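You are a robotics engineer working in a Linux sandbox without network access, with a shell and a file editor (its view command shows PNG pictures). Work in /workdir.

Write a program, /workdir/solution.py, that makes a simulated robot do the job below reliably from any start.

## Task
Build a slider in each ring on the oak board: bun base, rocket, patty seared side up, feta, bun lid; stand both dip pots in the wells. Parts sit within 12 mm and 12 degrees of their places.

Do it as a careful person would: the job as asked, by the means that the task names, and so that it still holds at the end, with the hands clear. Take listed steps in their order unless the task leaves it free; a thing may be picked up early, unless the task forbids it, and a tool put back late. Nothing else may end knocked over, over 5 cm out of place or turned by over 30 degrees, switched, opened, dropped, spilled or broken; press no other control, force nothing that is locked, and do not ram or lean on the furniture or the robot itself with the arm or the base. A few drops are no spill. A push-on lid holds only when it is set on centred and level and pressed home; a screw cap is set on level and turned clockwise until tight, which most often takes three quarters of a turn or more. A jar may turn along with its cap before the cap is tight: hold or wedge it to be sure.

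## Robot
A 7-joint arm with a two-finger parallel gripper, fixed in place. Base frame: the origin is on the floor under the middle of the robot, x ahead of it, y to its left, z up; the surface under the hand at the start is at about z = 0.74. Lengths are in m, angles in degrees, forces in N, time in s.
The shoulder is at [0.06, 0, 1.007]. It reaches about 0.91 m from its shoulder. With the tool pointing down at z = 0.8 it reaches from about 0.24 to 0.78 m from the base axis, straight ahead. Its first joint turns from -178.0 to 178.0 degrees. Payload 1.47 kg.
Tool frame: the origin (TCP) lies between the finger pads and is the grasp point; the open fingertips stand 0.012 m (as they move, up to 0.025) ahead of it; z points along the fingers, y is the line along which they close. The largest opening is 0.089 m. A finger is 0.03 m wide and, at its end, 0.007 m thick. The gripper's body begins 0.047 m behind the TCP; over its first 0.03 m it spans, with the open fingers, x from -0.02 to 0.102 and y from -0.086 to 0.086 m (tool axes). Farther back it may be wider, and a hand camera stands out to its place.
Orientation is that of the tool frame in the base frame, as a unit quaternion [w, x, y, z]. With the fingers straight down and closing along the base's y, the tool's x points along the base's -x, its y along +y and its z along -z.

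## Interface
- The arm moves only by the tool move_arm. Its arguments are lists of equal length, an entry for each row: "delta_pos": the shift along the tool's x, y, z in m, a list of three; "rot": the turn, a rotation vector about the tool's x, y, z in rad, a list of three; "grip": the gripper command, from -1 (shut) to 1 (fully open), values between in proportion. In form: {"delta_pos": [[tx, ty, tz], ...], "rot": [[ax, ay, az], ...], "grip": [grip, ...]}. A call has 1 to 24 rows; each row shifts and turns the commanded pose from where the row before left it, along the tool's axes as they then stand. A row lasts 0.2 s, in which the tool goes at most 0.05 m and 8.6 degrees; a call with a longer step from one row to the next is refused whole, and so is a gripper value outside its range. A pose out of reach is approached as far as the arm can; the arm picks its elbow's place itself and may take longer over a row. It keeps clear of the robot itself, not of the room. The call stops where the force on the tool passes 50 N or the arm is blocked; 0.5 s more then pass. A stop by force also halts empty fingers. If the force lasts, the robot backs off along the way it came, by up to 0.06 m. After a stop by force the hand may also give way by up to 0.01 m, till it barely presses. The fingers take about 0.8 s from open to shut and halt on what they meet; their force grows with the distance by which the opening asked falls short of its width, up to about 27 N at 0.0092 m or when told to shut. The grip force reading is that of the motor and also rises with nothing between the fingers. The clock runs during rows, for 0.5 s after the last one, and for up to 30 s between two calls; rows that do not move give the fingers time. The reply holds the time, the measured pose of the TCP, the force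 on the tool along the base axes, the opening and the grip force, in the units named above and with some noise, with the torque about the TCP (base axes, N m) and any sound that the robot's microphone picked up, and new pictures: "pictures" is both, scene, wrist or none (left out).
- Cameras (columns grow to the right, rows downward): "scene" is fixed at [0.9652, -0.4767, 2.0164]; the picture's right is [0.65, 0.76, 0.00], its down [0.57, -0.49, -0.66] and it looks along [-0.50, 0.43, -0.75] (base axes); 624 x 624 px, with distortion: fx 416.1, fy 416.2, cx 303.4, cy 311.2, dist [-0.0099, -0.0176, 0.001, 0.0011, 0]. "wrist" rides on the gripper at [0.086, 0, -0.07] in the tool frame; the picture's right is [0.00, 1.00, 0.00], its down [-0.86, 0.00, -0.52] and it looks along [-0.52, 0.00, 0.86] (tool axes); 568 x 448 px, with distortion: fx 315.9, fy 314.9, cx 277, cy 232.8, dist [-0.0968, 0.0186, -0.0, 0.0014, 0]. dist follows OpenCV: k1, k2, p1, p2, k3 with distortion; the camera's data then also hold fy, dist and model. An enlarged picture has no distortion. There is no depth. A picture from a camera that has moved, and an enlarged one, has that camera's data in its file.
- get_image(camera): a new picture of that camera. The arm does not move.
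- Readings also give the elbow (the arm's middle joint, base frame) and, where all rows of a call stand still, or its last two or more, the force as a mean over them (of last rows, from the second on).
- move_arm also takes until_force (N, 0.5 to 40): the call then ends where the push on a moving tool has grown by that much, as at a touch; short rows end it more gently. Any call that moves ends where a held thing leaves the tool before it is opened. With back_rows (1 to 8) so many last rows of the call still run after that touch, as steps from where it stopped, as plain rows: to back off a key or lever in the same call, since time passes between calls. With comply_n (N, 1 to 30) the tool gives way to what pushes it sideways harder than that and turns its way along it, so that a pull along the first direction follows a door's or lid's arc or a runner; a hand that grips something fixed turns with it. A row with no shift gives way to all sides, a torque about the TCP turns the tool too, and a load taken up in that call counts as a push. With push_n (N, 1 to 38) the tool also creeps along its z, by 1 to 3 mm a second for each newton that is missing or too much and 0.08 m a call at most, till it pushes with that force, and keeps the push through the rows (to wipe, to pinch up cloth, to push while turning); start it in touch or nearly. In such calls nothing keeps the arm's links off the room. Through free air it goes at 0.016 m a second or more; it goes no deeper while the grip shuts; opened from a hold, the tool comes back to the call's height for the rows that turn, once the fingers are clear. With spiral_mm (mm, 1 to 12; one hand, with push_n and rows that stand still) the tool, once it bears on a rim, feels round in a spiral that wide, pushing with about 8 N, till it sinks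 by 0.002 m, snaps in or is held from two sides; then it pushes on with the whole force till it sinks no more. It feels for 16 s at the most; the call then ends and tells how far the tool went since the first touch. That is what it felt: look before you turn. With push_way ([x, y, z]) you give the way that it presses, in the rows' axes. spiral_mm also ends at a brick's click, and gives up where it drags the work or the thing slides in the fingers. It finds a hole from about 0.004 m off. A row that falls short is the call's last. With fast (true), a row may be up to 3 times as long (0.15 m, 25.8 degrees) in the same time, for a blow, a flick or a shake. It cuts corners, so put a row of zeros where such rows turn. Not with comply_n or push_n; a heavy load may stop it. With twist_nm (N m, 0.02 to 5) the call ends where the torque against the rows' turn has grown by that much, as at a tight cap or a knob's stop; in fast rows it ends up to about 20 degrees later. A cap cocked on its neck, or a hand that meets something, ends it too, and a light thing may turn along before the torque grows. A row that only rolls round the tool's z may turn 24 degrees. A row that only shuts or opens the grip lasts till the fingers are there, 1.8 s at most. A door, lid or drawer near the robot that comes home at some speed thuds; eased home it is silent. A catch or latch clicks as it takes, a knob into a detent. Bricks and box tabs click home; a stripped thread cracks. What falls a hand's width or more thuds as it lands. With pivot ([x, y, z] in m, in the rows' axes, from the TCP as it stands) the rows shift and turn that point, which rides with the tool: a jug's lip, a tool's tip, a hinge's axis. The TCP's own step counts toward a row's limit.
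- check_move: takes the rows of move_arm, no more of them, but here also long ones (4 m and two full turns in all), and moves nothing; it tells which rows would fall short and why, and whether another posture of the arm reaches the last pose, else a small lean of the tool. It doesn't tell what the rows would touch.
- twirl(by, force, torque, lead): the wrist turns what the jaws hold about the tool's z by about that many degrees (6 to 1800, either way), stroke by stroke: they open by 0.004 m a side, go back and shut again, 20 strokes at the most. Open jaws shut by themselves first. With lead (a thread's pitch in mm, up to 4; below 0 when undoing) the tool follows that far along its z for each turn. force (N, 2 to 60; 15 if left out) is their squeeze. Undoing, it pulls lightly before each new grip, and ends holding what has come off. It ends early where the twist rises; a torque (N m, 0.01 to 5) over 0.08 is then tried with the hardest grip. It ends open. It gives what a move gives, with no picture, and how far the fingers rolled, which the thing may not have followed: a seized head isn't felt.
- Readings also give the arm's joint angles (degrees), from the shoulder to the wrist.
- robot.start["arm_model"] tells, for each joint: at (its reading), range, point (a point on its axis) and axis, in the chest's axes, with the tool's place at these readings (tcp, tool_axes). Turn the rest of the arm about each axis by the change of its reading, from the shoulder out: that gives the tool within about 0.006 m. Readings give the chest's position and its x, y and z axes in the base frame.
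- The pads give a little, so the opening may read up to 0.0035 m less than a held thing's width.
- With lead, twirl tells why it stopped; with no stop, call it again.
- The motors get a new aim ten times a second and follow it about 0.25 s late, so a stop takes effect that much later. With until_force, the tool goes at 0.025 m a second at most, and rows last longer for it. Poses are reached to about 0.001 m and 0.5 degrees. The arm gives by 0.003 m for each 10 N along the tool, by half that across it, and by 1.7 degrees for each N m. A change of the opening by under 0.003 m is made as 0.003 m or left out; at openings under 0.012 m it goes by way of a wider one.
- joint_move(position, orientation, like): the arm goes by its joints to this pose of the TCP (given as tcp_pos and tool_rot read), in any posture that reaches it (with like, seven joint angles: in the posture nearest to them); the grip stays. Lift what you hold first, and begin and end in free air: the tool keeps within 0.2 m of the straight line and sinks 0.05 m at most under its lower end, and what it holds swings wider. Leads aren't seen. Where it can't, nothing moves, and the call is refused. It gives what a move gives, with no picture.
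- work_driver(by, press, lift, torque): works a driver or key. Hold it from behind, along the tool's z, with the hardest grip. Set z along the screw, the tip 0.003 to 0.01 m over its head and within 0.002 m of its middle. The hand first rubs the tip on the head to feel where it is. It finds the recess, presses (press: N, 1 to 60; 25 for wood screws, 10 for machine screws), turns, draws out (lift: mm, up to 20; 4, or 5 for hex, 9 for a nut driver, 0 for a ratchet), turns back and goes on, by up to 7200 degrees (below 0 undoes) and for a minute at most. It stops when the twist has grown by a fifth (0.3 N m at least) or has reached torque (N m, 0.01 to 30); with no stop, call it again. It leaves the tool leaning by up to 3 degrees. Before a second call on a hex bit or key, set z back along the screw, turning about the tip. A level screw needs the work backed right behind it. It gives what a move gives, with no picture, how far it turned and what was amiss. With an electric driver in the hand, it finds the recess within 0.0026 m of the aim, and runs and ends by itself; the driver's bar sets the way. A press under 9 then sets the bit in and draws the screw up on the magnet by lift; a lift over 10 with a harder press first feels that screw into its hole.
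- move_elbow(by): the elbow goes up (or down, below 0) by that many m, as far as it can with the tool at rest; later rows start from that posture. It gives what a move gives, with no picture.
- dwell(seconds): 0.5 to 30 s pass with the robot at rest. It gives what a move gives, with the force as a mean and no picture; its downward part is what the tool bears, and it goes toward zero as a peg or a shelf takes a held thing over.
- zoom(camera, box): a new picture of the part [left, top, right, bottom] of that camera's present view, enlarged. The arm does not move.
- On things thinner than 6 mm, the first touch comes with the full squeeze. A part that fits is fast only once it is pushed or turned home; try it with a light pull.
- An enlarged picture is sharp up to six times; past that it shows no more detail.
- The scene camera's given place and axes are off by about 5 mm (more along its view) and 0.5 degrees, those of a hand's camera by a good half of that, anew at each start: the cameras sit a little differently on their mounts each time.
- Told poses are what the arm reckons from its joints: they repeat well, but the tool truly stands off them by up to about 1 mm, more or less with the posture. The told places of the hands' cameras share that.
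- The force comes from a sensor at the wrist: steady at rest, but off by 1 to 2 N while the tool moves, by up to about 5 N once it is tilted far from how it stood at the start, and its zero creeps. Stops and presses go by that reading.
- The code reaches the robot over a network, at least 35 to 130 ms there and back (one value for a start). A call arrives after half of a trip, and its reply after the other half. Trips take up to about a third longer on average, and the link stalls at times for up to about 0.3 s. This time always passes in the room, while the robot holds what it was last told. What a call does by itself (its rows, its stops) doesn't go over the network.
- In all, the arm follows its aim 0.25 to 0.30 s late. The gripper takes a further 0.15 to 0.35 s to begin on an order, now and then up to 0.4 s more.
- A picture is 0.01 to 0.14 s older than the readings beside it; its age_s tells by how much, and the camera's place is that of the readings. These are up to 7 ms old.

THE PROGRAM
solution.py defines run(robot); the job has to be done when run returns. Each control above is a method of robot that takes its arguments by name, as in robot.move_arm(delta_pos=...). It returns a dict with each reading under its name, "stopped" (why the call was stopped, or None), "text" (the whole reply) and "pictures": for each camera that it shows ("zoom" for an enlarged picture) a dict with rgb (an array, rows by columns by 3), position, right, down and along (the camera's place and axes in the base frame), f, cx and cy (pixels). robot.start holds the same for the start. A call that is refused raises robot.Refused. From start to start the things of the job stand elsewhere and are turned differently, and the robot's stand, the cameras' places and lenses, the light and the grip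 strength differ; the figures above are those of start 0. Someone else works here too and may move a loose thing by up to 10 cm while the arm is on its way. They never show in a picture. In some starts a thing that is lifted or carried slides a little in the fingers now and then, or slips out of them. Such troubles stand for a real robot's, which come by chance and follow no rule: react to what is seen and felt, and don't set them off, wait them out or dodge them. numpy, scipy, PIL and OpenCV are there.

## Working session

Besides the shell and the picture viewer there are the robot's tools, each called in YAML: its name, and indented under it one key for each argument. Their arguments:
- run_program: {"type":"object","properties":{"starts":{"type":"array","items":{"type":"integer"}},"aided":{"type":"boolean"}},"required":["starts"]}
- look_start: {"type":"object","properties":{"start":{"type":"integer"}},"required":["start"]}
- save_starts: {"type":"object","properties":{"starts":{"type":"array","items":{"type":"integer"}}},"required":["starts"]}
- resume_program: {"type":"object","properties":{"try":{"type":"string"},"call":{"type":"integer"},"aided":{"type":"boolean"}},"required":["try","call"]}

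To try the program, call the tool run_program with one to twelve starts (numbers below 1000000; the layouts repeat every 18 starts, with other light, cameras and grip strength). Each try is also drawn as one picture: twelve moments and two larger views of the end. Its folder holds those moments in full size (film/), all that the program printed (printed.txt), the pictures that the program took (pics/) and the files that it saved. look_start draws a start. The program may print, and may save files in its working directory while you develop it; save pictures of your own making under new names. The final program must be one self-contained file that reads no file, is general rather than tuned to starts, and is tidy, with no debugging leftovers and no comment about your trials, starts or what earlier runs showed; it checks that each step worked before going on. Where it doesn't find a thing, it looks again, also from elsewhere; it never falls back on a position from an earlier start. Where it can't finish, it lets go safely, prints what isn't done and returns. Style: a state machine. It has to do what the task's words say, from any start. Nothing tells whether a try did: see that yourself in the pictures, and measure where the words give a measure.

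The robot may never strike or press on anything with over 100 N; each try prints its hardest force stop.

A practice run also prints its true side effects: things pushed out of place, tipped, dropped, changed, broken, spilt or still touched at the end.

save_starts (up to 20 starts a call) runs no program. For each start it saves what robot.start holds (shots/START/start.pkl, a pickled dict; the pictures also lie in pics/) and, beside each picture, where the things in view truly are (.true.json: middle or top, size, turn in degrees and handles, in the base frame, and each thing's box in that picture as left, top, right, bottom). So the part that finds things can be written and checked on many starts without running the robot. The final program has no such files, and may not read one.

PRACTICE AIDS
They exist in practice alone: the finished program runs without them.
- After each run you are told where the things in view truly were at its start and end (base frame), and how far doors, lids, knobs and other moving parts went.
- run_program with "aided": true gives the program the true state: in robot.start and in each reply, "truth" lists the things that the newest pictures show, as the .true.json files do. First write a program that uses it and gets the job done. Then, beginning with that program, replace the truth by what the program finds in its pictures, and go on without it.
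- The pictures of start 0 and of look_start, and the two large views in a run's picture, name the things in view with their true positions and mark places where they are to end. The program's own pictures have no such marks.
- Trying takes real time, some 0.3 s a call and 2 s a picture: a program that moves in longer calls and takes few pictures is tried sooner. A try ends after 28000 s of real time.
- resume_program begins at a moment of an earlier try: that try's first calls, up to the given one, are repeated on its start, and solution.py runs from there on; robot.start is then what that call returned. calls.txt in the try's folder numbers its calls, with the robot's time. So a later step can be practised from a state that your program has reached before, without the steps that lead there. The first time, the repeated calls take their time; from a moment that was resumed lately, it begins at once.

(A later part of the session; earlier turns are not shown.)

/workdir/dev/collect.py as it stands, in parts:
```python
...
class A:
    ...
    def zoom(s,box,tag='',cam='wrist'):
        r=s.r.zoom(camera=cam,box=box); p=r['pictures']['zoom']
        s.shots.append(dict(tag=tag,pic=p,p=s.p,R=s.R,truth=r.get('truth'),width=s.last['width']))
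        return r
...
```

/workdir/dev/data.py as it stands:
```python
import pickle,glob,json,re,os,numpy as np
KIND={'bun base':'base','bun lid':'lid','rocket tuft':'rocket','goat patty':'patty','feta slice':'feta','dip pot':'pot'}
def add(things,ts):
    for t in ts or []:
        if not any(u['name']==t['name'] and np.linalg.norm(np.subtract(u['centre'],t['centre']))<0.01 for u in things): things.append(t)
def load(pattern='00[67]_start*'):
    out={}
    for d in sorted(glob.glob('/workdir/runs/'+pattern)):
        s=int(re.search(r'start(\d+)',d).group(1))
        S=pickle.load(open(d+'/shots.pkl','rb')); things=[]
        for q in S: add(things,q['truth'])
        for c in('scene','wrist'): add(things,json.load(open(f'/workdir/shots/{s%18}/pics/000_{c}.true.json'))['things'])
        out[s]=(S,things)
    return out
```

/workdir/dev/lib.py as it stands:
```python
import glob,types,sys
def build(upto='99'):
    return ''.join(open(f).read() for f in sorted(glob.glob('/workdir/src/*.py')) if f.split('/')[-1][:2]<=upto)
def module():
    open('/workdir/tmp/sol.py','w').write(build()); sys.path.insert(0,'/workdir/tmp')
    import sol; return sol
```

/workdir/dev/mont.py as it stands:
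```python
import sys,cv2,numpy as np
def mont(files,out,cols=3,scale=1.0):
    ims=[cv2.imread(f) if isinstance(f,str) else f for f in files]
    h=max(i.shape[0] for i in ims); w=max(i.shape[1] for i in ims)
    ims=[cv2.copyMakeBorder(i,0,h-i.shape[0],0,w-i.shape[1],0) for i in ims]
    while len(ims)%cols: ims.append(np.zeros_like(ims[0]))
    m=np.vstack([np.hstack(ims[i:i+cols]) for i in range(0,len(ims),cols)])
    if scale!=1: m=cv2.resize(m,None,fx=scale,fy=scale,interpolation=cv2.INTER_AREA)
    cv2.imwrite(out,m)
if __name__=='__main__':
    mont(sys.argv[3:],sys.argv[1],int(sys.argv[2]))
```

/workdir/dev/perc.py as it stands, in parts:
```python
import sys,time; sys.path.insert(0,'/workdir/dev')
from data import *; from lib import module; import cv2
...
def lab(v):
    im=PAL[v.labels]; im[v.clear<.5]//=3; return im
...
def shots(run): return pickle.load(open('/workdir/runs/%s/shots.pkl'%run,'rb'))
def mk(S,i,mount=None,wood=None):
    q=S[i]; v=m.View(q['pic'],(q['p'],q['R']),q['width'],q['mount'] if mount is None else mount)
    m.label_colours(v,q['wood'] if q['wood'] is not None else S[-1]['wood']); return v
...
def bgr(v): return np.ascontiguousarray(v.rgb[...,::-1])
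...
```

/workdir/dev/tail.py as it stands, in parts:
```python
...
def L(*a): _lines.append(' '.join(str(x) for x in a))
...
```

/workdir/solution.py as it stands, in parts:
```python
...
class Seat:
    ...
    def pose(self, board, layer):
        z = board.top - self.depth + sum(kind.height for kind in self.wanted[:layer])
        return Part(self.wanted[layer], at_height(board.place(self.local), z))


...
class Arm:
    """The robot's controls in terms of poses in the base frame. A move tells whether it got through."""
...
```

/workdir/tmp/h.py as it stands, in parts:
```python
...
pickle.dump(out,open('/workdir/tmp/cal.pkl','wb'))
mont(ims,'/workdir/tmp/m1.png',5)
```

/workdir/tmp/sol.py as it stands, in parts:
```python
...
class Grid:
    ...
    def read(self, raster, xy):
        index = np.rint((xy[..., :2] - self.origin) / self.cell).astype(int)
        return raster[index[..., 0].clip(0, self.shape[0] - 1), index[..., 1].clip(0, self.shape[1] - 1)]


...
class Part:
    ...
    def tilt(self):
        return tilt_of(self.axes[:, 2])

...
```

run_program:
  starts: [37,40,41,42,43]
  aided: true

```text
start 37: the program ran to its end; ended at 827 s after 501 calls; force stops 0; side effects: none; picture: runs/010_start37/film.png
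truly, at the start (base frame, m): oak tasting board middle [0.456, 0.154, 0.749], turned 170.0 degrees; bun base middle [0.249, 0.405, 0.756], turned 0.0 degrees; bun base middle [0.214, 0.489, 0.753], turned -27.0 degrees; bun base middle [0.44, 0.434, 0.756], turned -176.0 degrees; rocket tuft middle [0.395, -0.099, 0.753], turned -95.0 degrees; rocket tuft middle [0.488, -0.123, 0.753], turned -176.0 degrees; goat patty middle [0.316, -0.21, 0.757], turned 150.0 degrees; goat patty middle [0.45, -0.195, 0.757], turned 80.0 degrees; goat patty middle [0.63, -0.146, 0.749], turned -34.0 degrees; feta slice middle [0.488, -0.297, 0.753], turned -56.0 degrees; bun lid middle [0.3, 0.56, 0.751], turned -99.0 degrees; bun lid middle [0.354, 0.347, 0.759], turned -143.0 degrees; bun lid middle [0.44, 0.347, 0.759], turned -96.0 degrees; dip pot middle [0.618, 0.456, 0.758], turned 38.0 degrees; dip pot middle [0.587, 0.359, 0.758], turned 144.0 degrees; filling board middle [0.402, -0.21, 0.744], turned -90.0 degrees
truly, at the end (base frame, m): oak tasting board middle [0.456, 0.154, 0.749], turned 170.0 degrees; bun base middle [0.543, 0.102, 0.766], turned -38.0 degrees; bun base middle [0.45, 0.118, 0.766], turned -130.0 degrees; bun base middle [0.357, 0.134, 0.766], turned 180.0 degrees; rocket tuft middle [0.45, 0.118, 0.779], turned 62.0 degrees; rocket tuft middle [0.542, 0.101, 0.779], turned -85.0 degrees; rocket tuft middle [0.357, 0.135, 0.779], turned -176.0 degrees; goat patty middle [0.542, 0.102, 0.793], turned -178.0 degrees; goat patty middle [0.448, 0.118, 0.793], turned 102.0 degrees; goat patty middle [0.358, 0.135, 0.793], turned -13.0 degrees; feta slice middle [0.357, 0.135, 0.807], turned -10.0 degrees; bun lid middle [0.359, 0.275, 0.758],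 turned 114.0 degrees; bun lid middle [0.452, 0.119, 0.823], turned -157.0 degrees; bun lid middle [0.545, 0.101, 0.823], turned -104.0 degrees; dip pot middle [0.511, 0.192, 0.767], turned 112.0 degrees; dip pot middle [0.419, 0.208, 0.767], turned 180.0 degrees
Not done: ring 3 lacks bun lid.
t 827 calls 501 ['37:GRIP>RECOVER(bun base)', '47:CHOOSE>SURVEY(bun base)', '312:CARRY>RECOVER(bun lid)', '315:RECOVER>SURVEY(bun lid)', '335:CHOOSE>SURVEY(bun lid)', '358:CHOOSE>SURVEY(bun lid)', '377:CHOOSE>SURVEY(bun lid)', '430:AIM>CARRY(dip pot)', '436:CHOOSE>SURVEY(dip pot)']

start 40: the program ran to its end; ended at 1263 s after 812 calls; force stops 0; side effects: none; picture: runs/010_start40/film.png
truly, at the start (base frame, m): oak tasting board middle [0.597, -0.09, 0.749], turned -90.0 degrees; bun base middle [0.507, 0.224, 0.756], turned -178.0 degrees; bun base middle [0.415, 0.35, 0.748], turned 87.0 degrees; bun base middle [0.59, 0.234, 0.756], turned -176.0 degrees; rocket tuft middle [0.497, -0.295, 0.753], turned 127.0 degrees; rocket tuft middle [0.388, -0.3, 0.745], turned 118.0 degrees; rocket tuft middle [0.759, -0.349, 0.745], turned 25.0 degrees; goat patty middle [0.392, -0.398, 0.749], turned -160.0 degrees; goat patty middle [0.541, -0.378, 0.757], turned 116.0 degrees; goat patty middle [0.67, -0.314, 0.757], turned -41.0 degrees; feta slice middle [0.427, -0.475, 0.753], turned -24.0 degrees; feta slice middle [0.552, -0.497, 0.753], turned -103.0 degrees; feta slice middle [0.638, -0.497, 0.753], turned -56.0 degrees; bun lid middle [0.369, 0.151, 0.757], turned -39.0 degrees; bun lid middle [0.504, 0.147, 0.759], turned -143.0 degrees; bun lid middle [0.59, 0.347, 0.751], turned 103.0 degrees
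truly, at the end (base frame, m): oak tasting board middle [0.597, -0.09, 0.749], turned -90.0 degrees; bun base middle [0.631, -0.091, 0.766], turned 146.0 degrees; bun base middle [0.633, 0.005, 0.766], turned 65.0 degrees; bun base middle [0.629, -0.185, 0.766], turned 107.0 degrees; rocket tuft middle [0.634, -0.091, 0.779], turned 124.0 degrees; rocket tuft middle [0.631, -0.186, 0.779], turned -37.0 degrees; goat patty middle [0.632, -0.186, 0.793], turned -168.0 degrees; goat patty middle [0.631, -0.089, 0.793], turned 126.0 degrees; goat patty middle [0.632, 0.004, 0.793], turned -34.0 degrees; feta slice middle [0.632, -0.089, 0.807], turned -19.0 degrees; feta slice middle [0.632, 0.004, 0.807], turned -77.0 degrees; feta slice middle [0.632, 0.143, 0.753], turned -51.0 degrees; bun lid middle [0.633, 0.005, 0.823], turned -145.0 degrees; bun lid middle [0.632, -0.09, 0.823], turned -153.0 degrees; bun lid middle [0.59, 0.347, 0.751], turned 103.0 degrees; dip pot middle [0.55, -0.138, 0.767], turned -49.0 degrees
Not done: ring 3 lacks feta, bun lid.
t 1263 calls 812 ['38:CARRY>RECOVER(bun base)', '41:RECOVER>SURVEY(bun base)', '152:AIM>CARRY(rocket)', '158:CHOOSE>SURVEY(rocket)', '258:AIM>CARRY(feta)', '264:CHOOSE>SURVEY(feta)', '287:CHOOSE>SURVEY(feta)', '349:GRIP>RECOVER(feta)', '350:RECOVER>SURVEY(feta)', '372:CHOOSE>SURVEY(feta)', '411:CHOOSE>SURVEY(feta)', '434:CHOOSE>SURVEY(feta)', '456:CHOOSE>SURVEY(feta)', '479:CHOOSE>SURVEY(feta)', '499:CHOOSE>SURVEY(feta)', '522:CHOOSE>SURVEY(feta)', '541:CHOOSE>SURVEY(feta)', '593:AIM>CARRY(bun lid)', '599:CHOOSE>SURVEY(bun lid)', '641:CHOOSE>SURVEY(dip pot)', '699:CHOOSE>SURVEY(dip pot)', '726:CHOOSE>SURVEY(dip pot)', '761:AIM>CARRY(dip pot)', '767:CHOOSE>SURVEY(dip pot)']

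start 41: the program ran to its end; ended at 834 s after 496 calls; force stops 0; side effects: none; picture: runs/010_start41/film.png
truly, at the start (base frame, m): oak tasting board middle [0.497, 0.06, 0.749], turned -90.0 degrees; bun base middle [0.293, 0.377, 0.756], turned 30.0 degrees; bun base middle [0.389, 0.348, 0.756], turned -90.0 degrees; bun base middle [0.49, 0.384, 0.756], turned -176.0 degrees; rocket tuft middle [0.362, -0.137, 0.753], turned -48.0 degrees; rocket tuft middle [0.452, -0.173, 0.753], turned 137.0 degrees; rocket tuft middle [0.538, -0.173, 0.753], turned -176.0 degrees; goat patty middle [0.303, -0.259, 0.753], turned 125.0 degrees; goat patty middle [0.452, -0.26, 0.757], turned -163.0 degrees; goat patty middle [0.646, -0.142, 0.749], turned 131.0 degrees; feta slice middle [0.452, -0.347, 0.753], turned -103.0 degrees; feta slice middle [0.524, -0.297, 0.753], turned -79.0 degrees; bun lid middle [0.318, 0.297, 0.759], turned 170.0 degrees; bun lid middle [0.335, 0.496, 0.751], turned 122.0 degrees; bun lid middle [0.49, 0.297, 0.759], turned -96.0 degrees; dip pot middle [0.672, 0.383, 0.758], turned 17.0 degrees
truly, at the end (base frame, m): oak tasting board middle [0.497, 0.06, 0.749], turned -90.0 degrees; bun base middle [0.532, 0.154, 0.766], turned 10.0 degrees; bun base middle [0.529, -0.034, 0.766], turned -120.0 degrees; bun base middle [0.532, 0.059, 0.766], turned 169.0 degrees; rocket tuft middle [0.532, 0.156, 0.779], turned -24.0 degrees; rocket tuft middle [0.532, 0.061, 0.779], turned -169.0 degrees; goat patty middle [0.531, 0.155, 0.793], turned 142.0 degrees; bun lid middle [0.534, 0.06, 0.823], turned 148.0 degrees; bun lid middle [0.533, 0.155, 0.823], turned 100.0 degrees; bun lid middle [0.533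, -0.035, 0.823], turned -116.0 degrees; dip pot middle [0.451, 0.108, 0.767], turned 111.0 degrees; dip pot middle [0.451, 0.013, 0.767], turned -34.0 degrees
All three sliders and both pots are in place.
t 834 calls 496 ['108:GRIP>RECOVER(rocket)', '109:RECOVER>SURVEY(rocket)', '208:AIM>CARRY(patty)', '214:CHOOSE>SURVEY(patty)', '384:AIM>CARRY(dip pot)', '390:CHOOSE>SURVEY(dip pot)', '442:SET_DOWN>RECOVER(dip pot)', '449:CHOOSE>SURVEY(dip pot)']

start 42: the program ran to its end; ended at 702 s after 403 calls; force stops 0; side effects: none; picture: runs/010_start42/film.png
truly, at the start (base frame, m): oak tasting board middle [0.441, 0.019, 0.749], turned -85.0 degrees; bun base middle [0.24, 0.305, 0.756], turned 9.0 degrees; bun base middle [0.259, 0.461, 0.748], turned -116.0 degrees; bun base middle [0.43, 0.351, 0.756], turned -174.0 degrees; rocket tuft middle [0.246, -0.141, 0.745], turned 107.0 degrees; rocket tuft middle [0.425, -0.225, 0.753], turned -133.0 degrees; rocket tuft middle [0.534, -0.211, 0.753], turned 45.0 degrees; goat patty middle [0.307, -0.261, 0.757], turned -38.0 degrees; goat patty middle [0.402, -0.31, 0.757], turned -163.0 degrees; goat patty middle [0.667, -0.183, 0.749], turned -16.0 degrees; feta slice middle [0.478, -0.391, 0.753], turned 164.0 degrees; feta slice middle [0.402, -0.397, 0.753], turned -103.0 degrees; bun lid middle [0.326, 0.367, 0.759], turned -2.0 degrees; bun lid middle [0.343, 0.281, 0.759], turned 173.0 degrees; bun lid middle [0.433, 0.264, 0.759], turned -94.0 degrees; dip pot middle [0.611, 0.35, 0.758], turned -67.0 degrees
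truly, at the end (base frame, m): oak tasting board middle [0.441, 0.019, 0.749], turned -85.0 degrees; bun base middle [0.473, 0.023, 0.766], turned -26.0 degrees; bun base middle [0.469, 0.118, 0.766], turned -138.0 degrees; bun base middle [0.482, -0.071, 0.766], turned 151.0 degrees; rocket tuft middle [0.486, -0.073, 0.779], turned 115.0 degrees; rocket tuft middle [0.472, 0.118, 0.779], turned 43.0 degrees; goat patty middle [0.476, 0.023, 0.793], turned -8.0 degrees; goat patty middle [0.484, -0.071, 0.793], turned -151.0 degrees; goat patty middle [0.468, 0.117, 0.793], turned -3.0 degrees; bun lid middle [0.466, 0.118, 0.823], turned -20.0 degrees; bun lid middle [0.476, 0.024, 0.823], turned 152.0 degrees; bun lid middle [0.484, -0.07, 0.823], turned -121.0 degrees; dip pot middle [0.397, -0.032, 0.767], turned 102.0 degrees; dip pot middle [0.39, 0.063, 0.767], turned 98.0 degrees
All three sliders and both pots are in place.
t 702 calls 403 ['66:GRIP>RECOVER(bun base)', '67:RECOVER>SURVEY(bun base)', '328:SET_DOWN>RECOVER(dip pot)', '334:CHOOSE>SURVEY(dip pot)']

start 43: the program ran to its end; ended at 927 s after 533 calls; force stops 0; side effects: slider patty broken; picture: runs/010_start43/film.png
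truly, at the start (base frame, m): oak tasting board middle [0.559, -0.111, 0.749], turned -16.0 degrees; bun base middle [0.372, 0.219, 0.756], turned 4.0 degrees; bun base middle [0.358, 0.363, 0.748], turned 47.0 degrees; bun base middle [0.526, 0.258, 0.756], turned 74.0 degrees; rocket tuft middle [0.351, -0.298, 0.749], turned -179.0 degrees; rocket tuft middle [0.435, -0.326, 0.753], turned -176.0 degrees; rocket tuft middle [0.608, -0.399, 0.753], turned 50.0 degrees; goat patty middle [0.357, -0.374, 0.754], turned 62.0 degrees; goat patty middle [0.455, -0.421, 0.757], turned 80.0 degrees; goat patty middle [0.77, -0.33, 0.749], turned 170.0 degrees; feta slice middle [0.38, -0.467, 0.753], turned 75.0 degrees; feta slice middle [0.502, -0.497, 0.753], turned -103.0 degrees; feta slice middle [0.647, -0.499, 0.75], turned 179.0 degrees; bun lid middle [0.368, 0.147, 0.759], turned 170.0 degrees; bun lid middle [0.454, 0.147, 0.759], turned -143.0 degrees; bun lid middle [0.54, 0.147, 0.759], turned -96.0 degrees
truly, at the end (base frame, m): oak tasting board middle [0.559, -0.111, 0.749], turned -16.0 degrees; bun base middle [0.567, -0.076, 0.766], turned -32.0 degrees; bun base middle [0.477, -0.049, 0.766], turned 8.0 degrees; bun base middle [0.661, -0.101, 0.766], turned 55.0 degrees; rocket tuft middle [0.567, -0.074, 0.779], turned -163.0 degrees; rocket tuft middle [0.66, -0.1, 0.779], turned -165.0 degrees; rocket tuft middle [0.478, -0.05, 0.779], turned 58.0 degrees; goat patty middle [0.567, -0.074, 0.793], turned 54.0 degrees; goat patty middle [0.66, -0.1, 0.793], turned 97.0 degrees; goat patty middle [0.476, -0.05, 0.793], turned 68.0 degrees; feta slice middle [0.478, -0.05, 0.807], turned -81.0 degrees; bun lid middle [0.569, -0.076, 0.823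], turned 155.0 degrees; bun lid middle [0.556, 0.058, 0.751], turned 119.0 degrees; bun lid middle [0.66, -0.1, 0.823], turned -95.0 degrees; dip pot middle [0.501, -0.144, 0.767], turned -108.0 degrees; dip pot middle [0.592, -0.168, 0.767], turned -82.0 degrees
Not done: ring 1 lacks bun lid.
t 927 calls 533 ['149:CARRY>RECOVER(patty)', '152:RECOVER>SURVEY(patty)', '220:AIM>CARRY(patty)', '226:CHOOSE>SURVEY(patty)', '298:AIM>CARRY(feta)', '304:CHOOSE>SURVEY(feta)', '387:CARRY>RECOVER(bun lid)', '390:RECOVER>SURVEY(bun lid)', '426:CHOOSE>SURVEY(bun lid)', '451:CHOOSE>SURVEY(bun lid)', '470:CHOOSE>SURVEY(bun lid)']
```

```bash
cd /workdir; f(){ awk -v a=$2 -v b=$3 '($1>=a && $1<=b) || ($1=="STOP" && $2>=a && $2<=b)' runs/$1/log.txt | sed 's/ mount .* top/ top/; s/board err.*//; s/the commanded pose.*one//' | cut -c1-140; }; echo 43; f 010_start43 138 226; f 010_start43 296 304; f 010_start43 378 409; grep 'GRIP>.*' runs/010_start43/log.txt | cut -c1-60 | tr '\n' ';'
```

```text
43
138 258s CHECK>CHOOSE true [ 0.7 -0.7  0.1] tilt 0/0 seen [1.  0.6]
138 258s CHOOSE>APPROACH patty at [ 771.4 -327.8  739.9] -> ring 1
140 263s APPROACH>GRIP err [-0.8 -2.5  0.1] tilt 0/0 cost 3.7 lean 20 op 76 J [-24.  58.  -0.  56.   0.  46.  -0.]
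147 275s GRIP>CARRY ask 44.0 w 44.6 gf 1.5 calls 7 hold [-4.  0. 31.]
149 277s CARRY>RECOVER gf 0.1 J [-24.  63.  -1.  57.   0.  41.  -0.]
152 282s RECOVER>SURVEY 
172 307s SURVEY>CHOOSE {'patty': 3, 'dip pot': 2, 'feta': 3, 'bun lid': 3} top 757.9 seats [2, 2, 2, 0, 0] 
172 307s CHOOSE>APPROACH patty at [ 456.6 -420.2  747.9] -> ring 3
175 318s APPROACH>GRIP err [-1.4 -1.8  0.1] tilt 0/0 cost 0.0 lean 0 op 76 J [-31.  29. -18. 100.  11.  52.  -7.]
182 329s GRIP>CARRY ask 44.0 w 45.4 gf 2.5 calls 7 hold [-0.6  0.  26.9]
183 335s CARRY>AIM gf 4.0 J [-4. 34. -8. 89.  5. 58. 18.]
184 335s AIM>SET_DOWN true [-1.  -1.7 -0. ] tilt 0/0 seen 1.1 fit 0.74
188 345s SET_DOWN>CHECK at [ 0.9 -0.  -0.3] F [-0.1, 0.1, 1.6] touch
189 345s CHECK>CHOOSE true [-0.6 -0.4  0.1] tilt 0/0 seen [0.7 1.7]
189 345s CHOOSE>APPROACH patty at [ 360.2 -373.4  745.6] -> ring 2
191 349s APPROACH>GRIP err [-1.1 -0.7 -0.4] tilt 12/13 cost 1.9 lean 0 op 76 J [-37.   9. -17. 132.  21.  35. -70.]
198 360s GRIP>CARRY ask 44.0 w 44.6 gf 3.4 calls 7 hold [ 0.1  0.  25.6]
199 366s CARRY>AIM gf 4.1 J [  1.  17. -10. 115.   3.  48.  -2.]
200 366s AIM>SET_DOWN true [-1.2 -1.3 -1.2] tilt 0/1 seen 0.8 fit 0.81
204 375s SET_DOWN>CHECK at [-0.3  0.6  0.2] F [-0.4, -0.3, 1.4] touch
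205 375s CHECK>CHOOSE true [-2.1 -0.8  0.1] tilt 0/0 seen [-0.8  1.2]
205 375s CHOOSE>APPROACH patty at [ 772.7 -325.8  739.9] -> ring 1
207 379s APPROACH>GRIP err [-0.3 -2.6  0.1] tilt 0/0 cost 3.7 lean 20 op 76 J [-19.  59. -11.  55.  13.  46.  -6.]
  STOP 211 move_arm stopped in row 1: the held thing left the tool;  [-0.4, 0.3, 0.5]
218 396s GRIP>CARRY ask 40.7 w 41.8 gf 1.9 calls 11 hold [-3.8 -0.  29.3]
219 402s CARRY>AIM gf 1.8 J [ 108.   14. -107.  145.  -11.   32.   77.]
220 402s AIM>CARRY true [ 4.2 -0.6  0.5] tilt 0/0 seen 2.5 fit 0.88
221 406s CARRY>SET_DOWN gf 2.2 J [ 63.  32. -50. 123.   7.  36.  85.]
225 414s SET_DOWN>CHECK at [ 0.6 -0.8 -0.5] F [-0.8, 0.5, 0.8] touch
226 414s CHECK>CHOOSE 
226 414s CHOOSE>SURVEY 
296 530s GRIP>CARRY ask 41.5 w 42.8 gf 4.0 calls 7 hold [-11.9  -0.   28.7]
297 536s CARRY>AIM gf 3.6 J [-56.   9.  41. 131.  47.  32. -97.]
298 536s AIM>CARRY true [-0.6  0.3 -0.1] tilt 0/2 seen 0.2 fit 0.59
299 539s CARRY>SET_DOWN gf 3.8 J [ -41.   33.   39.  119.   26.   34. -105.]
303 548s SET_DOWN>CHECK at [ 0.2 -0.1 -0.4] F [-0.3, 0.4, 2.2] 
304 548s CHECK>CHOOSE 
304 548s CHOOSE>SURVEY 
379 677s APPROACH>GRIP err [-0.4 -1.3  0.1] tilt 0/0 cost 0.2 lean 0 op 78 J [  9.   2.  12. 137.  -1.  41.   1.]
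386 688s GRIP>CARRY ask 45.0 w 46.1 gf 2.1 calls 7 hold [-0.   0.  25.5]
  STOP 387 move_arm stopped in row 12: the held thing left the tool;  [0.0, 0.6, 0.7]
387 692s CARRY>RECOVER gf 0.1 J [ -6.  12.   0. 119.  -0.  49. -17.]
390 695s RECOVER>SURVEY 
44 84s GRIP>CARRY ask 45.0 w 45.7 gf 1.4 calls 14 hold [-0. ;65 119s GRIP>CARRY ask 45.0 w 46.1 gf 3.2 calls 7 hold [ 0.5;82 152s GRIP>CARRY ask 45.0 w 46.4 gf 3.7 calls 7 hold [-0.7;99 184s GRIP>CARRY ask 45.5 w 46.8 gf 2.3 calls 7 hold [-0.4;115 214s GRIP>CARRY ask 45.5 w 46.8 gf 2.8 calls 7 hold [-0.;131 243s GRIP>CARRY ask 45.5 w 47.2 gf 4.6 calls 7 hold [ 0.;147 275s GRIP>CARRY ask 44.0 w 44.6 gf 1.5 calls 7 hold [-4.;182 329s GRIP>CARRY ask 44.0 w 45.4 gf 2.5 calls 7 hold [-0.;198 360s GRIP>CARRY ask 44.0 w 44.6 gf 3.4 calls 7 hold [ 0.;218 396s GRIP>CARRY ask 40.7 w 41.8 gf 1.9 calls 11 hold [-3;256 460s GRIP>CARRY ask 44.0 w 44.6 gf 1.6 calls 7 hold [-0.;280 498s GRIP>CARRY ask 41.8 w 43.6 gf 4.1 calls 15 hold [-0;296 530s GRIP>CARRY ask 41.5 w 42.8 gf 4.0 calls 7 hold [-11;338 600s GRIP>CARRY ask 42.5 w 43.6 gf 2.9 calls 11 hold [-0;354 629s GRIP>CARRY ask 41.5 w 43.2 gf 3.5 calls 7 hold [-0.;370 659s GRIP>CARRY ask 45.0 w 46.1 gf 3.1 calls 7 hold [-0.;386 688s GRIP>CARRY ask 45.0 w 46.1 gf 2.1 calls 7 hold [-0.;419 739s GRIP>CARRY ask 45.0 w 46.1 gf 3.5 calls 7 hold [-0.;502 863s GRIP>CARRY ask 46.0 w 49.0 gf 7.2 calls 7 hold [-0.;522 902s GRIP>CARRY ask 46.0 w 49.7 gf 9.4 calls 7 hold [-3.;
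```

```bash
cd /workdir && cat > dev/calls.py <<'E'
import pickle,sys,numpy as np
C=pickle.load(open('/workdir/runs/%s/calls.pkl'%sys.argv[1],'rb'))
for rng in sys.argv[2:]:
    a,b=map(int,rng.split('-'))
    for n,name,k,r in C[a-1:b]:
        if 'tcp_pos' in r: print(n,name[:5],len(k.get('grip',[])),'ask %.1f'%((k['grip'][0]+1)*44.5) if 'grip' in k else '',k.get('until_force',''),r['time_s'],(np.array(r['tcp_pos'])*1e3).round(1).tolist(),r['ft_force'],'w',r['width'],r['gripper_force'],(r['stopped'] or '')[:45],[l for l in r['text'].splitlines() if 'sound' in l or 'hear' in l] or '')
E
cat > dev/pics.py <<'E'
import sys; sys.path.insert(0,'/workdir/dev')
from perc import *
# pics.py cols scale run:n[l][,n..] ...
ims=[]
for a in sys.argv[3:]:
    run,ns=a.split(':'); S=shots(run)
    for n in ns.split(','):
        i=min(range(len(S)),key=lambda i:abs(S[i]['n']-int(n.rstrip('l')))); v=mk(S,i); im=lab(v) if n.endswith('l') else bgr(v)
        cv2.putText(im,'%s %d %s'%(run[-2:],S[i]['n'],S[i]['tag']),(3,16),0,.55,(255,255,255),1); ims.append(im)
mont(ims,'/workdir/tmp/m1.png',int(sys.argv[1]),float(sys.argv[2]))
E
python3 dev/calls.py 010_start43 141-152 208-219; python3 dev/pics.py 3 0.9 010_start43:140,207,220,298,409,426; grep -i -B1 -A3 broken runs/010_start43/*.txt | head
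```

```text
141 move_ 5 ask 76.0  265.2 [766.3, -325.4, 796.7] [-0.2, 0.2, 0.2] w 0.0763 0.1  
142 move_ 7 ask 76.0 3.5 267.3 [766.1, -325.1, 768.9] [-0.1, -0.4, 0.4] w 0.0763 0.1  
143 move_ 1 ask 76.0  268.2 [766.2, -325.4, 769.6] [-0.6, -0.2, 0.5] w 0.0763 0.1  
144 move_ 1 ask 44.0  270.5 [765.8, -324.9, 770.4] [0.2, -0.6, 2.3] w 0.0446 2.9  
145 dwell 0   271.6 [765.8, -324.8, 770.4] [0.0, -0.7, 3.1] w 0.0446 2.9  
146 dwell 0   272.8 [765.7, -324.7, 770.4] [-0.2, -0.5, 3.1] w 0.0446 2.9  
147 move_ 5 ask 44.0  275.1 [765.9, -324.9, 789.1] [-0.3, 0.1, 0.5] w 0.0446 1.5  
148 dwell 0   276.3 [766.0, -324.9, 789.2] [-0.1, -0.3, 0.5] w 0.0443 0.1  
149 dwell 0   277.4 [766.0, -324.9, 789.1] [-0.1, 0.0, 0.5] w 0.0443 0.1  
150 dwell 0   278.6 [766.0, -324.9, 789.1] [0.0, -0.1, 0.5] w 0.0443 0.0  
151 dwell 0   279.8 [766.0, -324.9, 789.1] [0.2, -0.4, 0.7] w 0.0443 0.1  
152 move_ 1 ask 62.0  282.0 [766.0, -324.9, 789.1] [-0.3, 0.0, 0.5] w 0.0623 0.0  
208 move_ 5 ask 76.0  381.7 [766.7, -322.9, 796.9] [-0.4, -0.1, 0.3] w 0.0763 0.0  
209 move_ 7 ask 76.0 3.5 383.8 [766.8, -322.3, 769.9] [-0.4, 0.2, 0.1] w 0.0763 0.0  
210 move_ 1 ask 76.0  384.7 [766.0, -323.3, 770.0] [-0.3, 0.1, 0.4] w 0.0763 0.1  
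211 move_ 1 ask 44.0  386.9 [766.2, -323.7, 769.0] [-0.4, 0.3, 0.5] w 0.0454 1.7 stopped in row 1: the held thing left the too 
212 dwell 0   388.1 [766.2, -323.8, 769.1] [-1.1, 0.6, 1.5] w 0.0461 4.9  
213 dwell 0   389.2 [766.2, -323.8, 769.4] [-0.3, 0.3, 1.2] w 0.0443 1.3  
214 move_ 1 ask 48.0  390.6 [766.0, -323.8, 768.9] [-0.3, 0.0, 0.1] w 0.0479 0.8  
215 move_ 1 ask 40.7  392.3 [765.9, -323.9, 768.8] [-0.9, -1.2, 3.7] w 0.04 0.0  
216 dwell 0   393.5 [766.4, -323.4, 769.5] [-0.8, 0.2, 0.9] w 0.0421 2.3  
217 dwell 0   394.6 [766.1, -323.6, 768.7] [-0.5, 0.3, 0.6] w 0.0439 8.0  
218 move_ 5 ask 40.7  396.2 [765.8, -323.3, 789.2] [-0.5, 0.7, 0.2] w 0.0418 1.9  
219 move_ 23 ask 40.7  402.0 [475.5, -43.8, 858.3] [-0.9, 0.1, 0.1] w 0.0418 1.8  
```

View /workdir/tmp/m1.png

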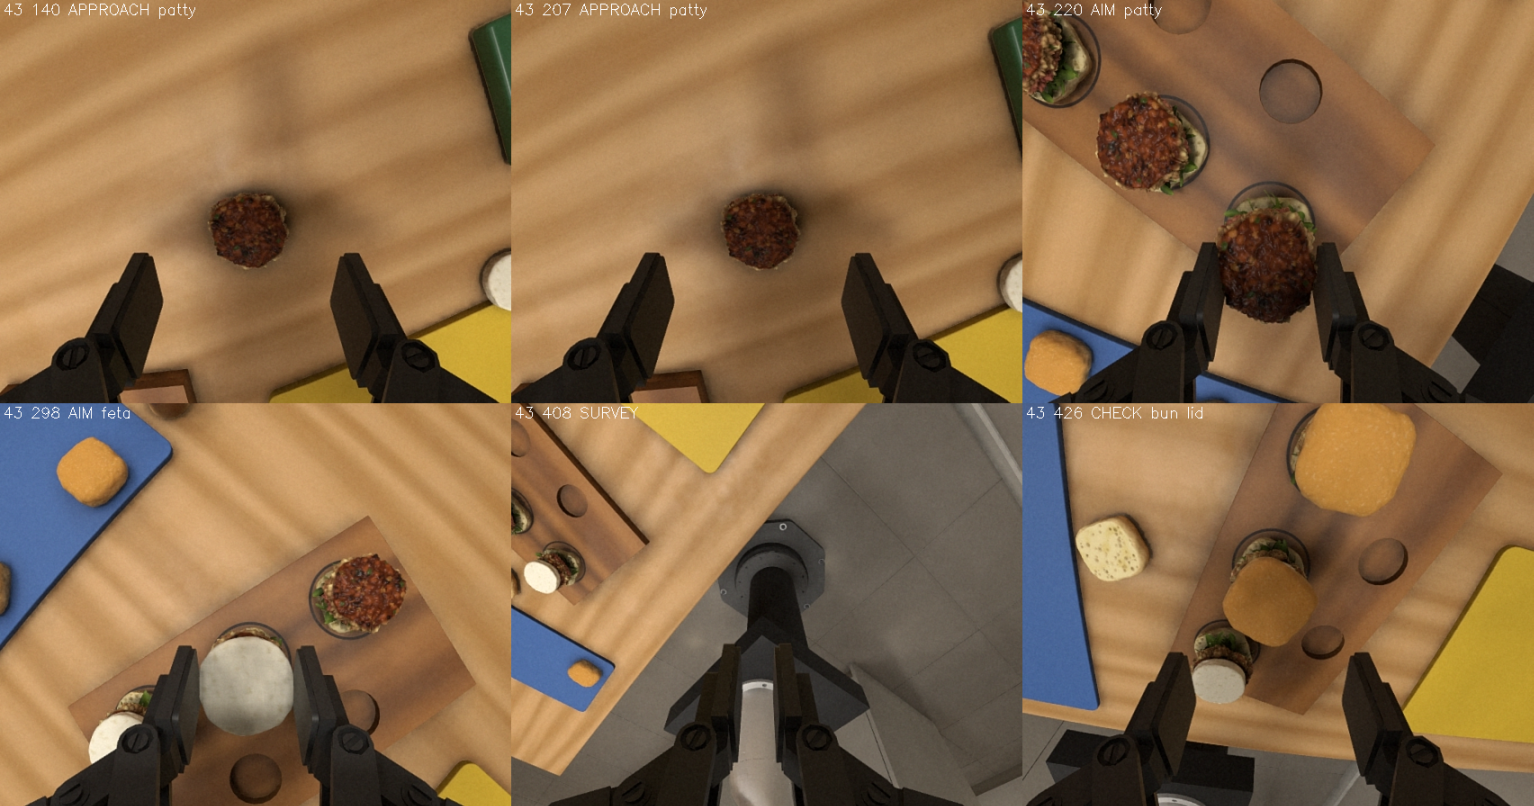

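```bash
cd /workdir && cat > dev/grips.py <<'E'
import pickle,sys,glob,re,numpy as np
rows=[]
for d in sorted(sum((glob.glob('/workdir/runs/'+p+'*') for p in sys.argv[1].split(',')),[])):
    C=pickle.load(open(d+'/calls.pkl','rb')); L=[l for l in open(d+'/log.txt').read().splitlines() if l[0]!=' ']
    k=0
    for i,l in enumerate(L):
        if 'CHOOSE>APPROACH' in l: kind=l.split('APPROACH ')[1].split(' at')[0]
        if 'APPROACH>GRIP' in l:
            a=int(l.split()[0]); b=int(L[i+1].split()[0]); lean=int(re.search(r'lean (\d+)',l).group(1)); tilt=re.search(r'tilt (\S+)',l); k+=1
            cs=[c for c in C[a:b] if 'tcp_pos' in c[3]]; seq=[]
            for c in cs:
                if 'grip' in c[2]:
                    ask=(c[2]['grip'][0]+1)*44.5
                    if ask<55 and len(c[2]['grip'])==1: seq.append([ask,[],[],[]])
                    elif seq and len(c[2]['grip'])>1: break
                if seq: seq[-1][1].append(c[3]['width']*1e3); seq[-1][2].append(c[3]['gripper_force']); seq[-1][3].append(c[3]['ft_force'][2])
            out='GRIPFAIL' if 'RECOVER' in L[i+1] else 'CARRYFAIL' if 'RECOVER' in L[i+2] else 'ok'
            aim=re.search(r'true (\[.*?\])',L[i+3]) if i+3<len(L) and 'AIM>' in L[i+3] else None
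            rows.append(dict(run=d[-11:],k=k,n=a,kind=kind,lean=lean,tilt=tilt and tilt.group(1),seq=seq,out=out,lift=(C[b-1][3].get('width',0)*1e3,C[b-1][3].get('gripper_force')),aim=aim and np.array(aim.group(1)[1:-1].split(),float)))
def fmt(r): return '%s #%d n%d %s lean %d t%s %s | %s | lift %.1f %.1f %s'%(r['run'],r['k'],r['n'],r['kind'],r['lean'],r['tilt'],r['out'],' ; '.join('a%.1f w%.1f f%s z%.0f'%(s[0],s[1][-1],'/'.join('%.1f'%f for f in s[2]),s[3][-1]) for s in r['seq'] if len(s[2])>1),*r['lift'],'' if r['aim'] is None else r['aim'])
if __name__=='__main__':
    for r in rows:
        if r['out']!='ok' or r['aim'] is not None and abs(r['aim']).max()>3.5: print(fmt(r))
    for kind in ('bun base','rocket','patty','feta','bun lid','dip pot'):
        R=[r for r in rows if r['kind']==kind and r['seq']]
        print(kind,len(R),'first: w-ask',np.percentile([r['seq'][0][1][-1]-r['seq'][0][0] for r in R],[0,10,50,90,100]).round(1),'f',np.percentile([np.median(r['seq'][0][2]) for r in R],[0,10,50,90,100]).round(1),'maxf',max(max(s[2]) for r in R for s in r['seq']),'Fz',np.percentile([r['seq'][0][3][-1] for r in R],[10,50,90]).round(1),'sd',np.mean([np.std(r['seq'][0][2],ddof=1) for r in R]).round(2))
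E
python3 dev/grips.py 008,009,010
```

```text
009_start37 #14 n315 bun lid lean 0 t0/0 CARRYFAIL | a45.0 w46.0 f3.0/3.0/3.0 z0 | lift 46.0 2.9 
009_start37 #19 n427 dip pot lean 0 tNone GRIPFAIL | a46.0 w45.6 f0.0/0.1/0.1 z-0 ; a42.0 w41.6 f0.1/0.1/0.1 z-0 ; a38.1 w37.6 f0.2/0.0/0.0 z-0 | lift 37.6 0.0 
009_start37 #21 n490 dip pot lean 0 tNone GRIPFAIL | a46.0 w46.0 f0.1/0.0/0.1 z-0 ; a42.0 w42.0 f0.2/0.1/0.0 z-0 ; a38.1 w38.0 f0.1/0.2/0.0 z-0 | lift 38.0 0.0 
009_start39 #14 n249 bun lid lean 0 t0/0 GRIPFAIL | a45.0 w46.4 f3.6/1.8/3.0 z1 | lift 45.2 0.0 
010_start37 #1 n30 bun base lean 0 t0/0 GRIPFAIL | a45.0 w41.6 f3.0/4.7/15.7 z3 | lift 45.6 1.3 
010_start37 #16 n304 bun lid lean 0 t0/0 CARRYFAIL | a45.0 w46.0 f3.1/2.8/2.6 z1 | lift 45.6 2.6 
010_start40 #1 n30 bun base lean 0 t0/0 CARRYFAIL | a45.0 w46.1 f3.0/2.9/3.3 z2 | lift 46.1 2.6 
010_start40 #14 n330 feta lean 0 t0/0 GRIPFAIL | a41.5 w43.3 f7.4/7.5/6.7 z0 ; a43.4 w43.5 f0.2/0.0/0.0 z0 ; a41.6 w43.3 f5.0/6.2/5.9 z0 ; a42.7 w43.3 f1.1/1.6/1.3 z0 | lift 46.1 0.1 
010_start40 #17 n583 bun lid lean 20 t16/16 ok | a45.0 w45.6 f2.7/2.7/3.0 z0 | lift 45.6 2.9 [-3.8 -1.  -1.3]
010_start41 #1 n30 bun base lean 0 t0/0 ok | a45.0 w46.3 f3.7/2.7/2.8 z1 | lift 46.3 2.7 [-4.6  0.8 -0.4]
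010_start41 #3 n62 bun base lean 0 t0/0 ok | a45.0 w46.8 f4.2/3.6/3.3 z1 | lift 46.8 3.4 [-3.8  0.4 -0.4]
010_start41 #4 n78 rocket lean 0 t0/0 ok | a45.5 w47.6 f3.5/3.9/4.0 z1 | lift 47.6 3.9 [-3.7  0.6 -0.2]
010_start41 #5 n94 rocket lean 0 t0/0 GRIPFAIL | a45.5 w45.6 f0.1/0.1/0.1 z0 ; a42.3 w41.6 f0.0/0.1/0.2 z-0 ; a39.0 w38.8 f0.0/0.0/0.0 z-0 | lift 38.8 0.0 
010_start41 #6 n132 rocket lean 0 t0/0 ok | a45.5 w48.0 f3.5/3.3/3.0 z0 | lift 47.6 3.9 [-5.  -0.2  0.6]
010_start41 #7 n148 rocket lean 0 t0/0 ok | a45.5 w47.2 f3.3/3.6/3.5 z1 | lift 47.2 2.9 [-4.1  0.7 -0.3]
010_start41 #8 n164 patty lean 0 t0/0 ok | a44.0 w45.6 f3.4/2.3/2.7 z1 | lift 45.6 2.8 [-4.8  0.3 -0.1]
010_start42 #3 n64 bun base lean 0 t0/0 GRIPFAIL |  | lift 78.5 0.6 
010_start42 #5 n106 rocket lean 0 t0/20 ok | a45.5 w47.3 f3.2/3.0/2.9 z0 | lift 47.3 2.5 [ 4.3 -0.5 -0.4]
010_start43 #1 n30 bun base lean 0 t0/0 ok | a45.0 w40.3 f13.5/12.9/11.4 z0 ; a49.0 w49.3 f0.2/1.1/1.3 z0 ; a45.0 w45.7 f4.8/1.3/2.0 z1 | lift 45.7 1.4 [-1.  -1.1 -7.4]
010_start43 #7 n140 patty lean 20 t0/0 CARRYFAIL | a44.0 w44.6 f2.9/2.9/2.9 z3 | lift 44.6 1.5 
010_start43 #10 n207 patty lean 20 t0/0 ok | a44.0 w44.3 f1.7/4.9/1.3 z1 ; a40.7 w43.9 f0.0/2.3/8.0 z1 | lift 41.8 1.9 [ 4.2 -0.6  0.5]
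010_start43 #17 n379 bun lid lean 0 t0/0 CARRYFAIL | a45.0 w46.1 f2.6/3.1/2.6 z2 | lift 46.1 2.1 
bun base 33 first: w-ask [-4.7  1.1  1.4  1.8  1.8] f [ 1.7  2.7  3.5  3.9 12.9] maxf 15.7 Fz [1.2 2.  2.9] sd 0.59
rocket 33 first: w-ask [0.1 1.3 1.8 2.5 2.6] f [0.1 2.9 3.6 4.5 5.3] maxf 22.3 Fz [0.4 0.8 1.5] sd 0.65
patty 33 first: w-ask [0.3 0.6 1.2 1.6 2. ] f [1.7 2.2 2.9 3.5 5.1] maxf 8.0 Fz [1.1 1.6 2.8] sd 0.46
feta 31 first: w-ask [0.9 1.3 1.8 2.1 2.2] f [1.5 3.1 4.3 6.2 7.4] maxf 16.9 Fz [-0.2  0.1  0.5] sd 0.24
bun lid 31 first: w-ask [0.6 1.  1.1 1.4 1.8] f [2.6 2.7 3.1 3.5 3.7] maxf 4.5 Fz [0.3 1.  1.7] sd 0.38
dip pot 38 first: w-ask [-0.4  2.   2.9  3.6  3.7] f [ 0.1  4.1  6.4  8.9 13. ] maxf 13.1 Fz [-0.2  0.2  0.7] sd 0.25
```

```bash
cd /workdir && python3 dev/calls.py 010_start43 27-44 | cut -c1-150;  python3 dev/calls.py 010_start37 31-40| cut -c1-150; python3 - <<'E'
import sys; sys.argv=['','008,009,010']; sys.path.insert(0,'dev')
from grips import *
for r in rows:
    if r['kind']!='dip pot' and r['seq'] and max(max(s[2]) for s in r['seq'])>6: print(fmt(r))
E
```

```text
27 move_ 13 ask 14.0 4.0 49.8 [569.5, -75.2, 789.3] [-0.1, -0.1, -0.3] w 0.0137 0.1  
28 move_ 23 ask 14.0 2.5 52.9 [570.3, -74.7, 783.9] [-0.6, -0.4, 0.5] w 0.0137 0.0 stopped in row 12: the force on the tool chan 
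29 move_ 14 ask 78.0  62.9 [526.6, 260.5, 844.0] [0.0, -0.1, -0.2] w 0.0785 0.2  
31 move_ 5 ask 78.0  65.2 [525.7, 259.4, 799.4] [-0.1, 0.1, 0.3] w 0.0785 0.0  
32 move_ 7 ask 78.0 3.5 67.3 [526.4, 259.8, 773.1] [0.1, -0.2, 0.0] w 0.0785 0.1  
33 move_ 1 ask 78.0  68.2 [526.5, 259.7, 773.3] [-0.3, 0.1, 0.0] w 0.0785 0.1  
34 move_ 1 ask 45.0  70.2 [526.4, 259.7, 774.4] [-0.3, -0.2, 1.1] w 0.0403 13.5  
35 dwell 0   71.3 [526.5, 259.6, 774.6] [-0.6, -0.7, 2.1] w 0.0403 12.9  
36 dwell 0   72.4 [526.4, 259.5, 774.3] [0.1, 0.0, 0.0] w 0.0403 11.4  
37 move_ 1 ask 53.0  73.8 [526.3, 259.5, 774.3] [0.3, 0.3, -0.4] w 0.0529 0.0  
38 move_ 1 ask 49.0  75.2 [526.3, 259.5, 774.4] [0.2, 0.1, 0.3] w 0.0493 0.2  
39 dwell 0   76.4 [526.3, 259.5, 774.4] [0.3, 0.0, 0.3] w 0.0493 1.1  
40 dwell 0   77.5 [526.3, 259.5, 774.4] [0.2, 0.0, 0.3] w 0.0493 1.3  
41 move_ 1 ask 45.0  80.1 [526.4, 259.7, 773.4] [0.2, -0.1, 0.1] w 0.0472 4.8 stopped in row 1: the held thing left the too 
42 dwell 0   81.2 [526.5, 259.8, 773.8] [0.1, 0.3, 1.1] w 0.0457 1.3  
43 dwell 0   82.4 [526.4, 259.8, 773.8] [0.3, 0.2, 1.2] w 0.0457 2.0  
44 move_ 5 ask 45.0  84.0 [525.9, 259.4, 793.4] [0.1, -0.1, 0.0] w 0.0457 1.4  
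31 move_ 5 ask 78.0  63.2 [441.3, 432.5, 799.6] [0.3, -0.2, 0.1] w 0.0777 0.1  
32 move_ 7 ask 78.0 3.5 65.3 [441.4, 432.8, 773.7] [0.4, 0.2, -0.1] w 0.0773 0.0  
33 move_ 1 ask 78.0  66.1 [441.5, 432.6, 773.9] [0.5, 0.4, -0.1] w 0.0773 0.0  
34 move_ 1 ask 45.0  67.6 [441.4, 432.7, 774.3] [0.3, 0.2, 0.8] w 0.0464 3.0  
35 dwell 0   68.7 [441.5, 432.8, 774.3] [0.3, 0.2, 2.5] w 0.046 4.7  
36 dwell 0   69.9 [441.5, 432.7, 774.3] [0.0, -0.5, 2.8] w 0.0416 15.7  
37 move_ 5 ask 45.0  70.8 [441.6, 432.4, 780.2] [0.0, 0.0, -0.4] w 0.0456 1.3 stopped in row 2: the held thing left the too 
38 dwell 0   71.9 [441.4, 432.4, 780.0] [0.3, 0.0, -0.4] w 0.0456 1.5  
39 dwell 0   73.0 [441.4, 432.4, 780.0] [0.1, -0.1, -0.3] w 0.0456 1.4  
40 dwell 0   74.2 [441.4, 432.4, 780.0] [0.3, 0.1, -0.3] w 0.0456 1.6  
008_start36 #5 n89 rocket lean 0 t0/0 ok | a45.5 w47.2 f3.5/22.3/3.6 z0 | lift 47.2 3.4 
008_start36 #10 n171 feta lean 0 t0/0 ok | a41.5 w43.6 f5.4/6.1/5.8 z0 ; a42.6 w43.6 f3.0/3.4/3.3 z0 | lift 43.6 3.0 
008_start36 #12 n225 feta lean 0 t0/0 ok | a41.5 w43.6 f7.1/7.4/7.4 z-0 ; a43.4 w43.9 f1.8/1.7/1.9 z-0 ; a42.5 w43.9 f2.6/2.4/3.1 z-0 | lift 43.9 2.2 
009_start36 #5 n88 rocket lean 0 t0/0 ok | a45.5 w47.9 f8.2/4.2/4.3 z2 | lift 47.9 4.4 
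009_start38 #10 n170 feta lean 0 t0/0 ok | a41.5 w43.6 f5.9/6.2/6.3 z0 ; a42.8 w44.0 f16.9/1.9/1.3 z0 ; a41.9 w43.6 f4.4/4.2/4.6 z0 | lift 43.6 4.7 
010_start37 #1 n30 bun base lean 0 t0/0 GRIPFAIL | a45.0 w41.6 f3.0/4.7/15.7 z3 | lift 45.6 1.3 
010_start40 #13 n309 feta lean 0 t0/0 ok | a41.5 w43.5 f6.2/6.4/6.0 z0 ; a42.8 w43.5 f0.0/2.6/3.6 z0 | lift 43.5 3.3 [ 0.8 -1.3  0.3]
010_start40 #14 n330 feta lean 0 t0/0 GRIPFAIL | a41.5 w43.3 f7.4/7.5/6.7 z0 ; a43.4 w43.5 f0.2/0.0/0.0 z0 ; a41.6 w43.3 f5.0/6.2/5.9 z0 ; a42.7 w43.3 f1.1/1.6/1.3 z0 | lift 46.1 0.1 
010_start43 #1 n30 bun base lean 0 t0/0 ok | a45.0 w40.3 f13.5/12.9/11.4 z0 ; a49.0 w49.3 f0.2/1.1/1.3 z0 ; a45.0 w45.7 f4.8/1.3/2.0 z1 | lift 45.7 1.4 [-1.  -1.1 -7.4]
010_start43 #10 n207 patty lean 20 t0/0 ok | a44.0 w44.3 f1.7/4.9/1.3 z1 ; a40.7 w43.9 f0.0/2.3/8.0 z1 | lift 41.8 1.9 [ 4.2 -0.6  0.5]
010_start43 #12 n265 feta lean 0 t0/0 ok | a41.5 w43.6 f6.3/6.5/6.7 z0 ; a42.9 w43.6 f1.2/1.3/1.7 z0 ; a41.8 w43.6 f3.3/3.9/3.7 z0 | lift 43.6 4.1 [ 0.8 -1.1 -0.1]
```

```bash
cd /workdir && cat > dev/exp.py <<'E'
import sys; sys.path.insert(0,'/workdir/dev')
from lib import build
open('/workdir/solution.py','w').write(build()+'\n'+open(sys.argv[1]).read())
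E
cat > tmp/e1.py <<'E'
def run(robot):
    a=Arm(robot); print(robot.start['width'],robot.start['gripper_force'])
    r=robot.get_image(camera='wrist'); cv2.imwrite('a.png',r['pictures']['wrist']['rgb'][...,::-1])
    print([(t['centre'],t['tilt'],t['yaw']) for t in r['truth'] if 'base' in t['name']])
    r=robot.get_image(camera='scene'); p=r['pictures']['scene']; d=a.pose[0]-p['position']; u=p['cx']+p['f']*(d@p['right'])/(d@p['along']); v=p['cy']+p['f']*(d@p['down'])/(d@p['along'])
    r=robot.zoom(camera='scene',box=[int(u-25),int(v-25),int(u+25),int(v+25)]); cv2.imwrite('b.png',r['pictures']['zoom']['rgb'][...,::-1])
    for i in range(4):
        r=robot.dwell(seconds=0.5); print(r['width'],r['gripper_force'],r['ft_force'])
E
python3 dev/exp.py tmp/e1.py; head -3 runs/010_start43/calls.txt; sed -n 33,36p runs/010_start43/calls.txt
```

```text
1 1.9 s move_arm
2 5.4 s joint_move
3 5.5 s get_image
33 68.2 s move_arm
34 70.2 s move_arm
35 71.3 s dwell
36 72.4 s dwell
```

resume_program:
  try: "010_start43"
  call: 34
  aided: true

```text
start 43: the program ran to its end; ended at 75 s after 7 calls; force stops 0; side effects: slider base is still touched; picture: runs/011_start43/film.png
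truly, at the start (base frame, m): oak tasting board middle [0.559, -0.111, 0.749], turned -16.0 degrees; bun base middle [0.372, 0.219, 0.756], turned 4.0 degrees; bun base middle [0.358, 0.363, 0.748], turned 47.0 degrees; bun base middle [0.526, 0.258, 0.756], turned 74.0 degrees; rocket tuft middle [0.351, -0.298, 0.749], turned -179.0 degrees; rocket tuft middle [0.435, -0.326, 0.753], turned -176.0 degrees; rocket tuft middle [0.608, -0.399, 0.753], turned 50.0 degrees; goat patty middle [0.357, -0.374, 0.754], turned 62.0 degrees; goat patty middle [0.455, -0.421, 0.757], turned 80.0 degrees; goat patty middle [0.77, -0.33, 0.749], turned 170.0 degrees; feta slice middle [0.38, -0.467, 0.753], turned 75.0 degrees; feta slice middle [0.502, -0.497, 0.753], turned -103.0 degrees; feta slice middle [0.647, -0.499, 0.75], turned 179.0 degrees; bun lid middle [0.368, 0.147, 0.759], turned 170.0 degrees; bun lid middle [0.454, 0.147, 0.759], turned -143.0 degrees; bun lid middle [0.54, 0.147, 0.759], turned -96.0 degrees
truly, at the end (base frame, m): oak tasting board middle [0.559, -0.111, 0.749], turned -16.0 degrees; bun base middle [0.372, 0.219, 0.756], turned 4.0 degrees; bun base middle [0.358, 0.363, 0.748], turned 47.0 degrees; bun base middle [0.526, 0.259, 0.756], turned 74.0 degrees; rocket tuft middle [0.351, -0.298, 0.749], turned -179.0 degrees; rocket tuft middle [0.435, -0.326, 0.753], turned -176.0 degrees; rocket tuft middle [0.608, -0.399, 0.753], turned 50.0 degrees; goat patty middle [0.357, -0.374, 0.754], turned 62.0 degrees; goat patty middle [0.455, -0.421, 0.757], turned 80.0 degrees; goat patty middle [0.77, -0.33, 0.749], turned 170.0 degrees; feta slice middle [0.38, -0.467, 0.753], turned 75.0 degrees; feta slice middle [0.502, -0.497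, 0.753], turned -103.0 degrees; feta slice middle [0.647, -0.499, 0.75], turned 179.0 degrees; bun lid middle [0.368, 0.147, 0.759], turned 170.0 degrees; bun lid middle [0.454, 0.147, 0.759], turned -143.0 degrees; bun lid middle [0.598, 0.137, 0.759], turned -93.0 degrees
0.0403 12.5
[([0.372, 0.219, 0.756], 0, 4.0), ([0.358, 0.363, 0.748], 0, 47.0), ([0.526, 0.259, 0.756], 0, 74.0)]
0.0464 2.3 [0.0, 0.2, 0.2]
0.0533 0.9 [-0.1, -0.1, 0.1]
0.0454 2.0 [0.0, -0.5, 0.7]
0.0454 2.3 [0.0, -0.1, 0.9]
```

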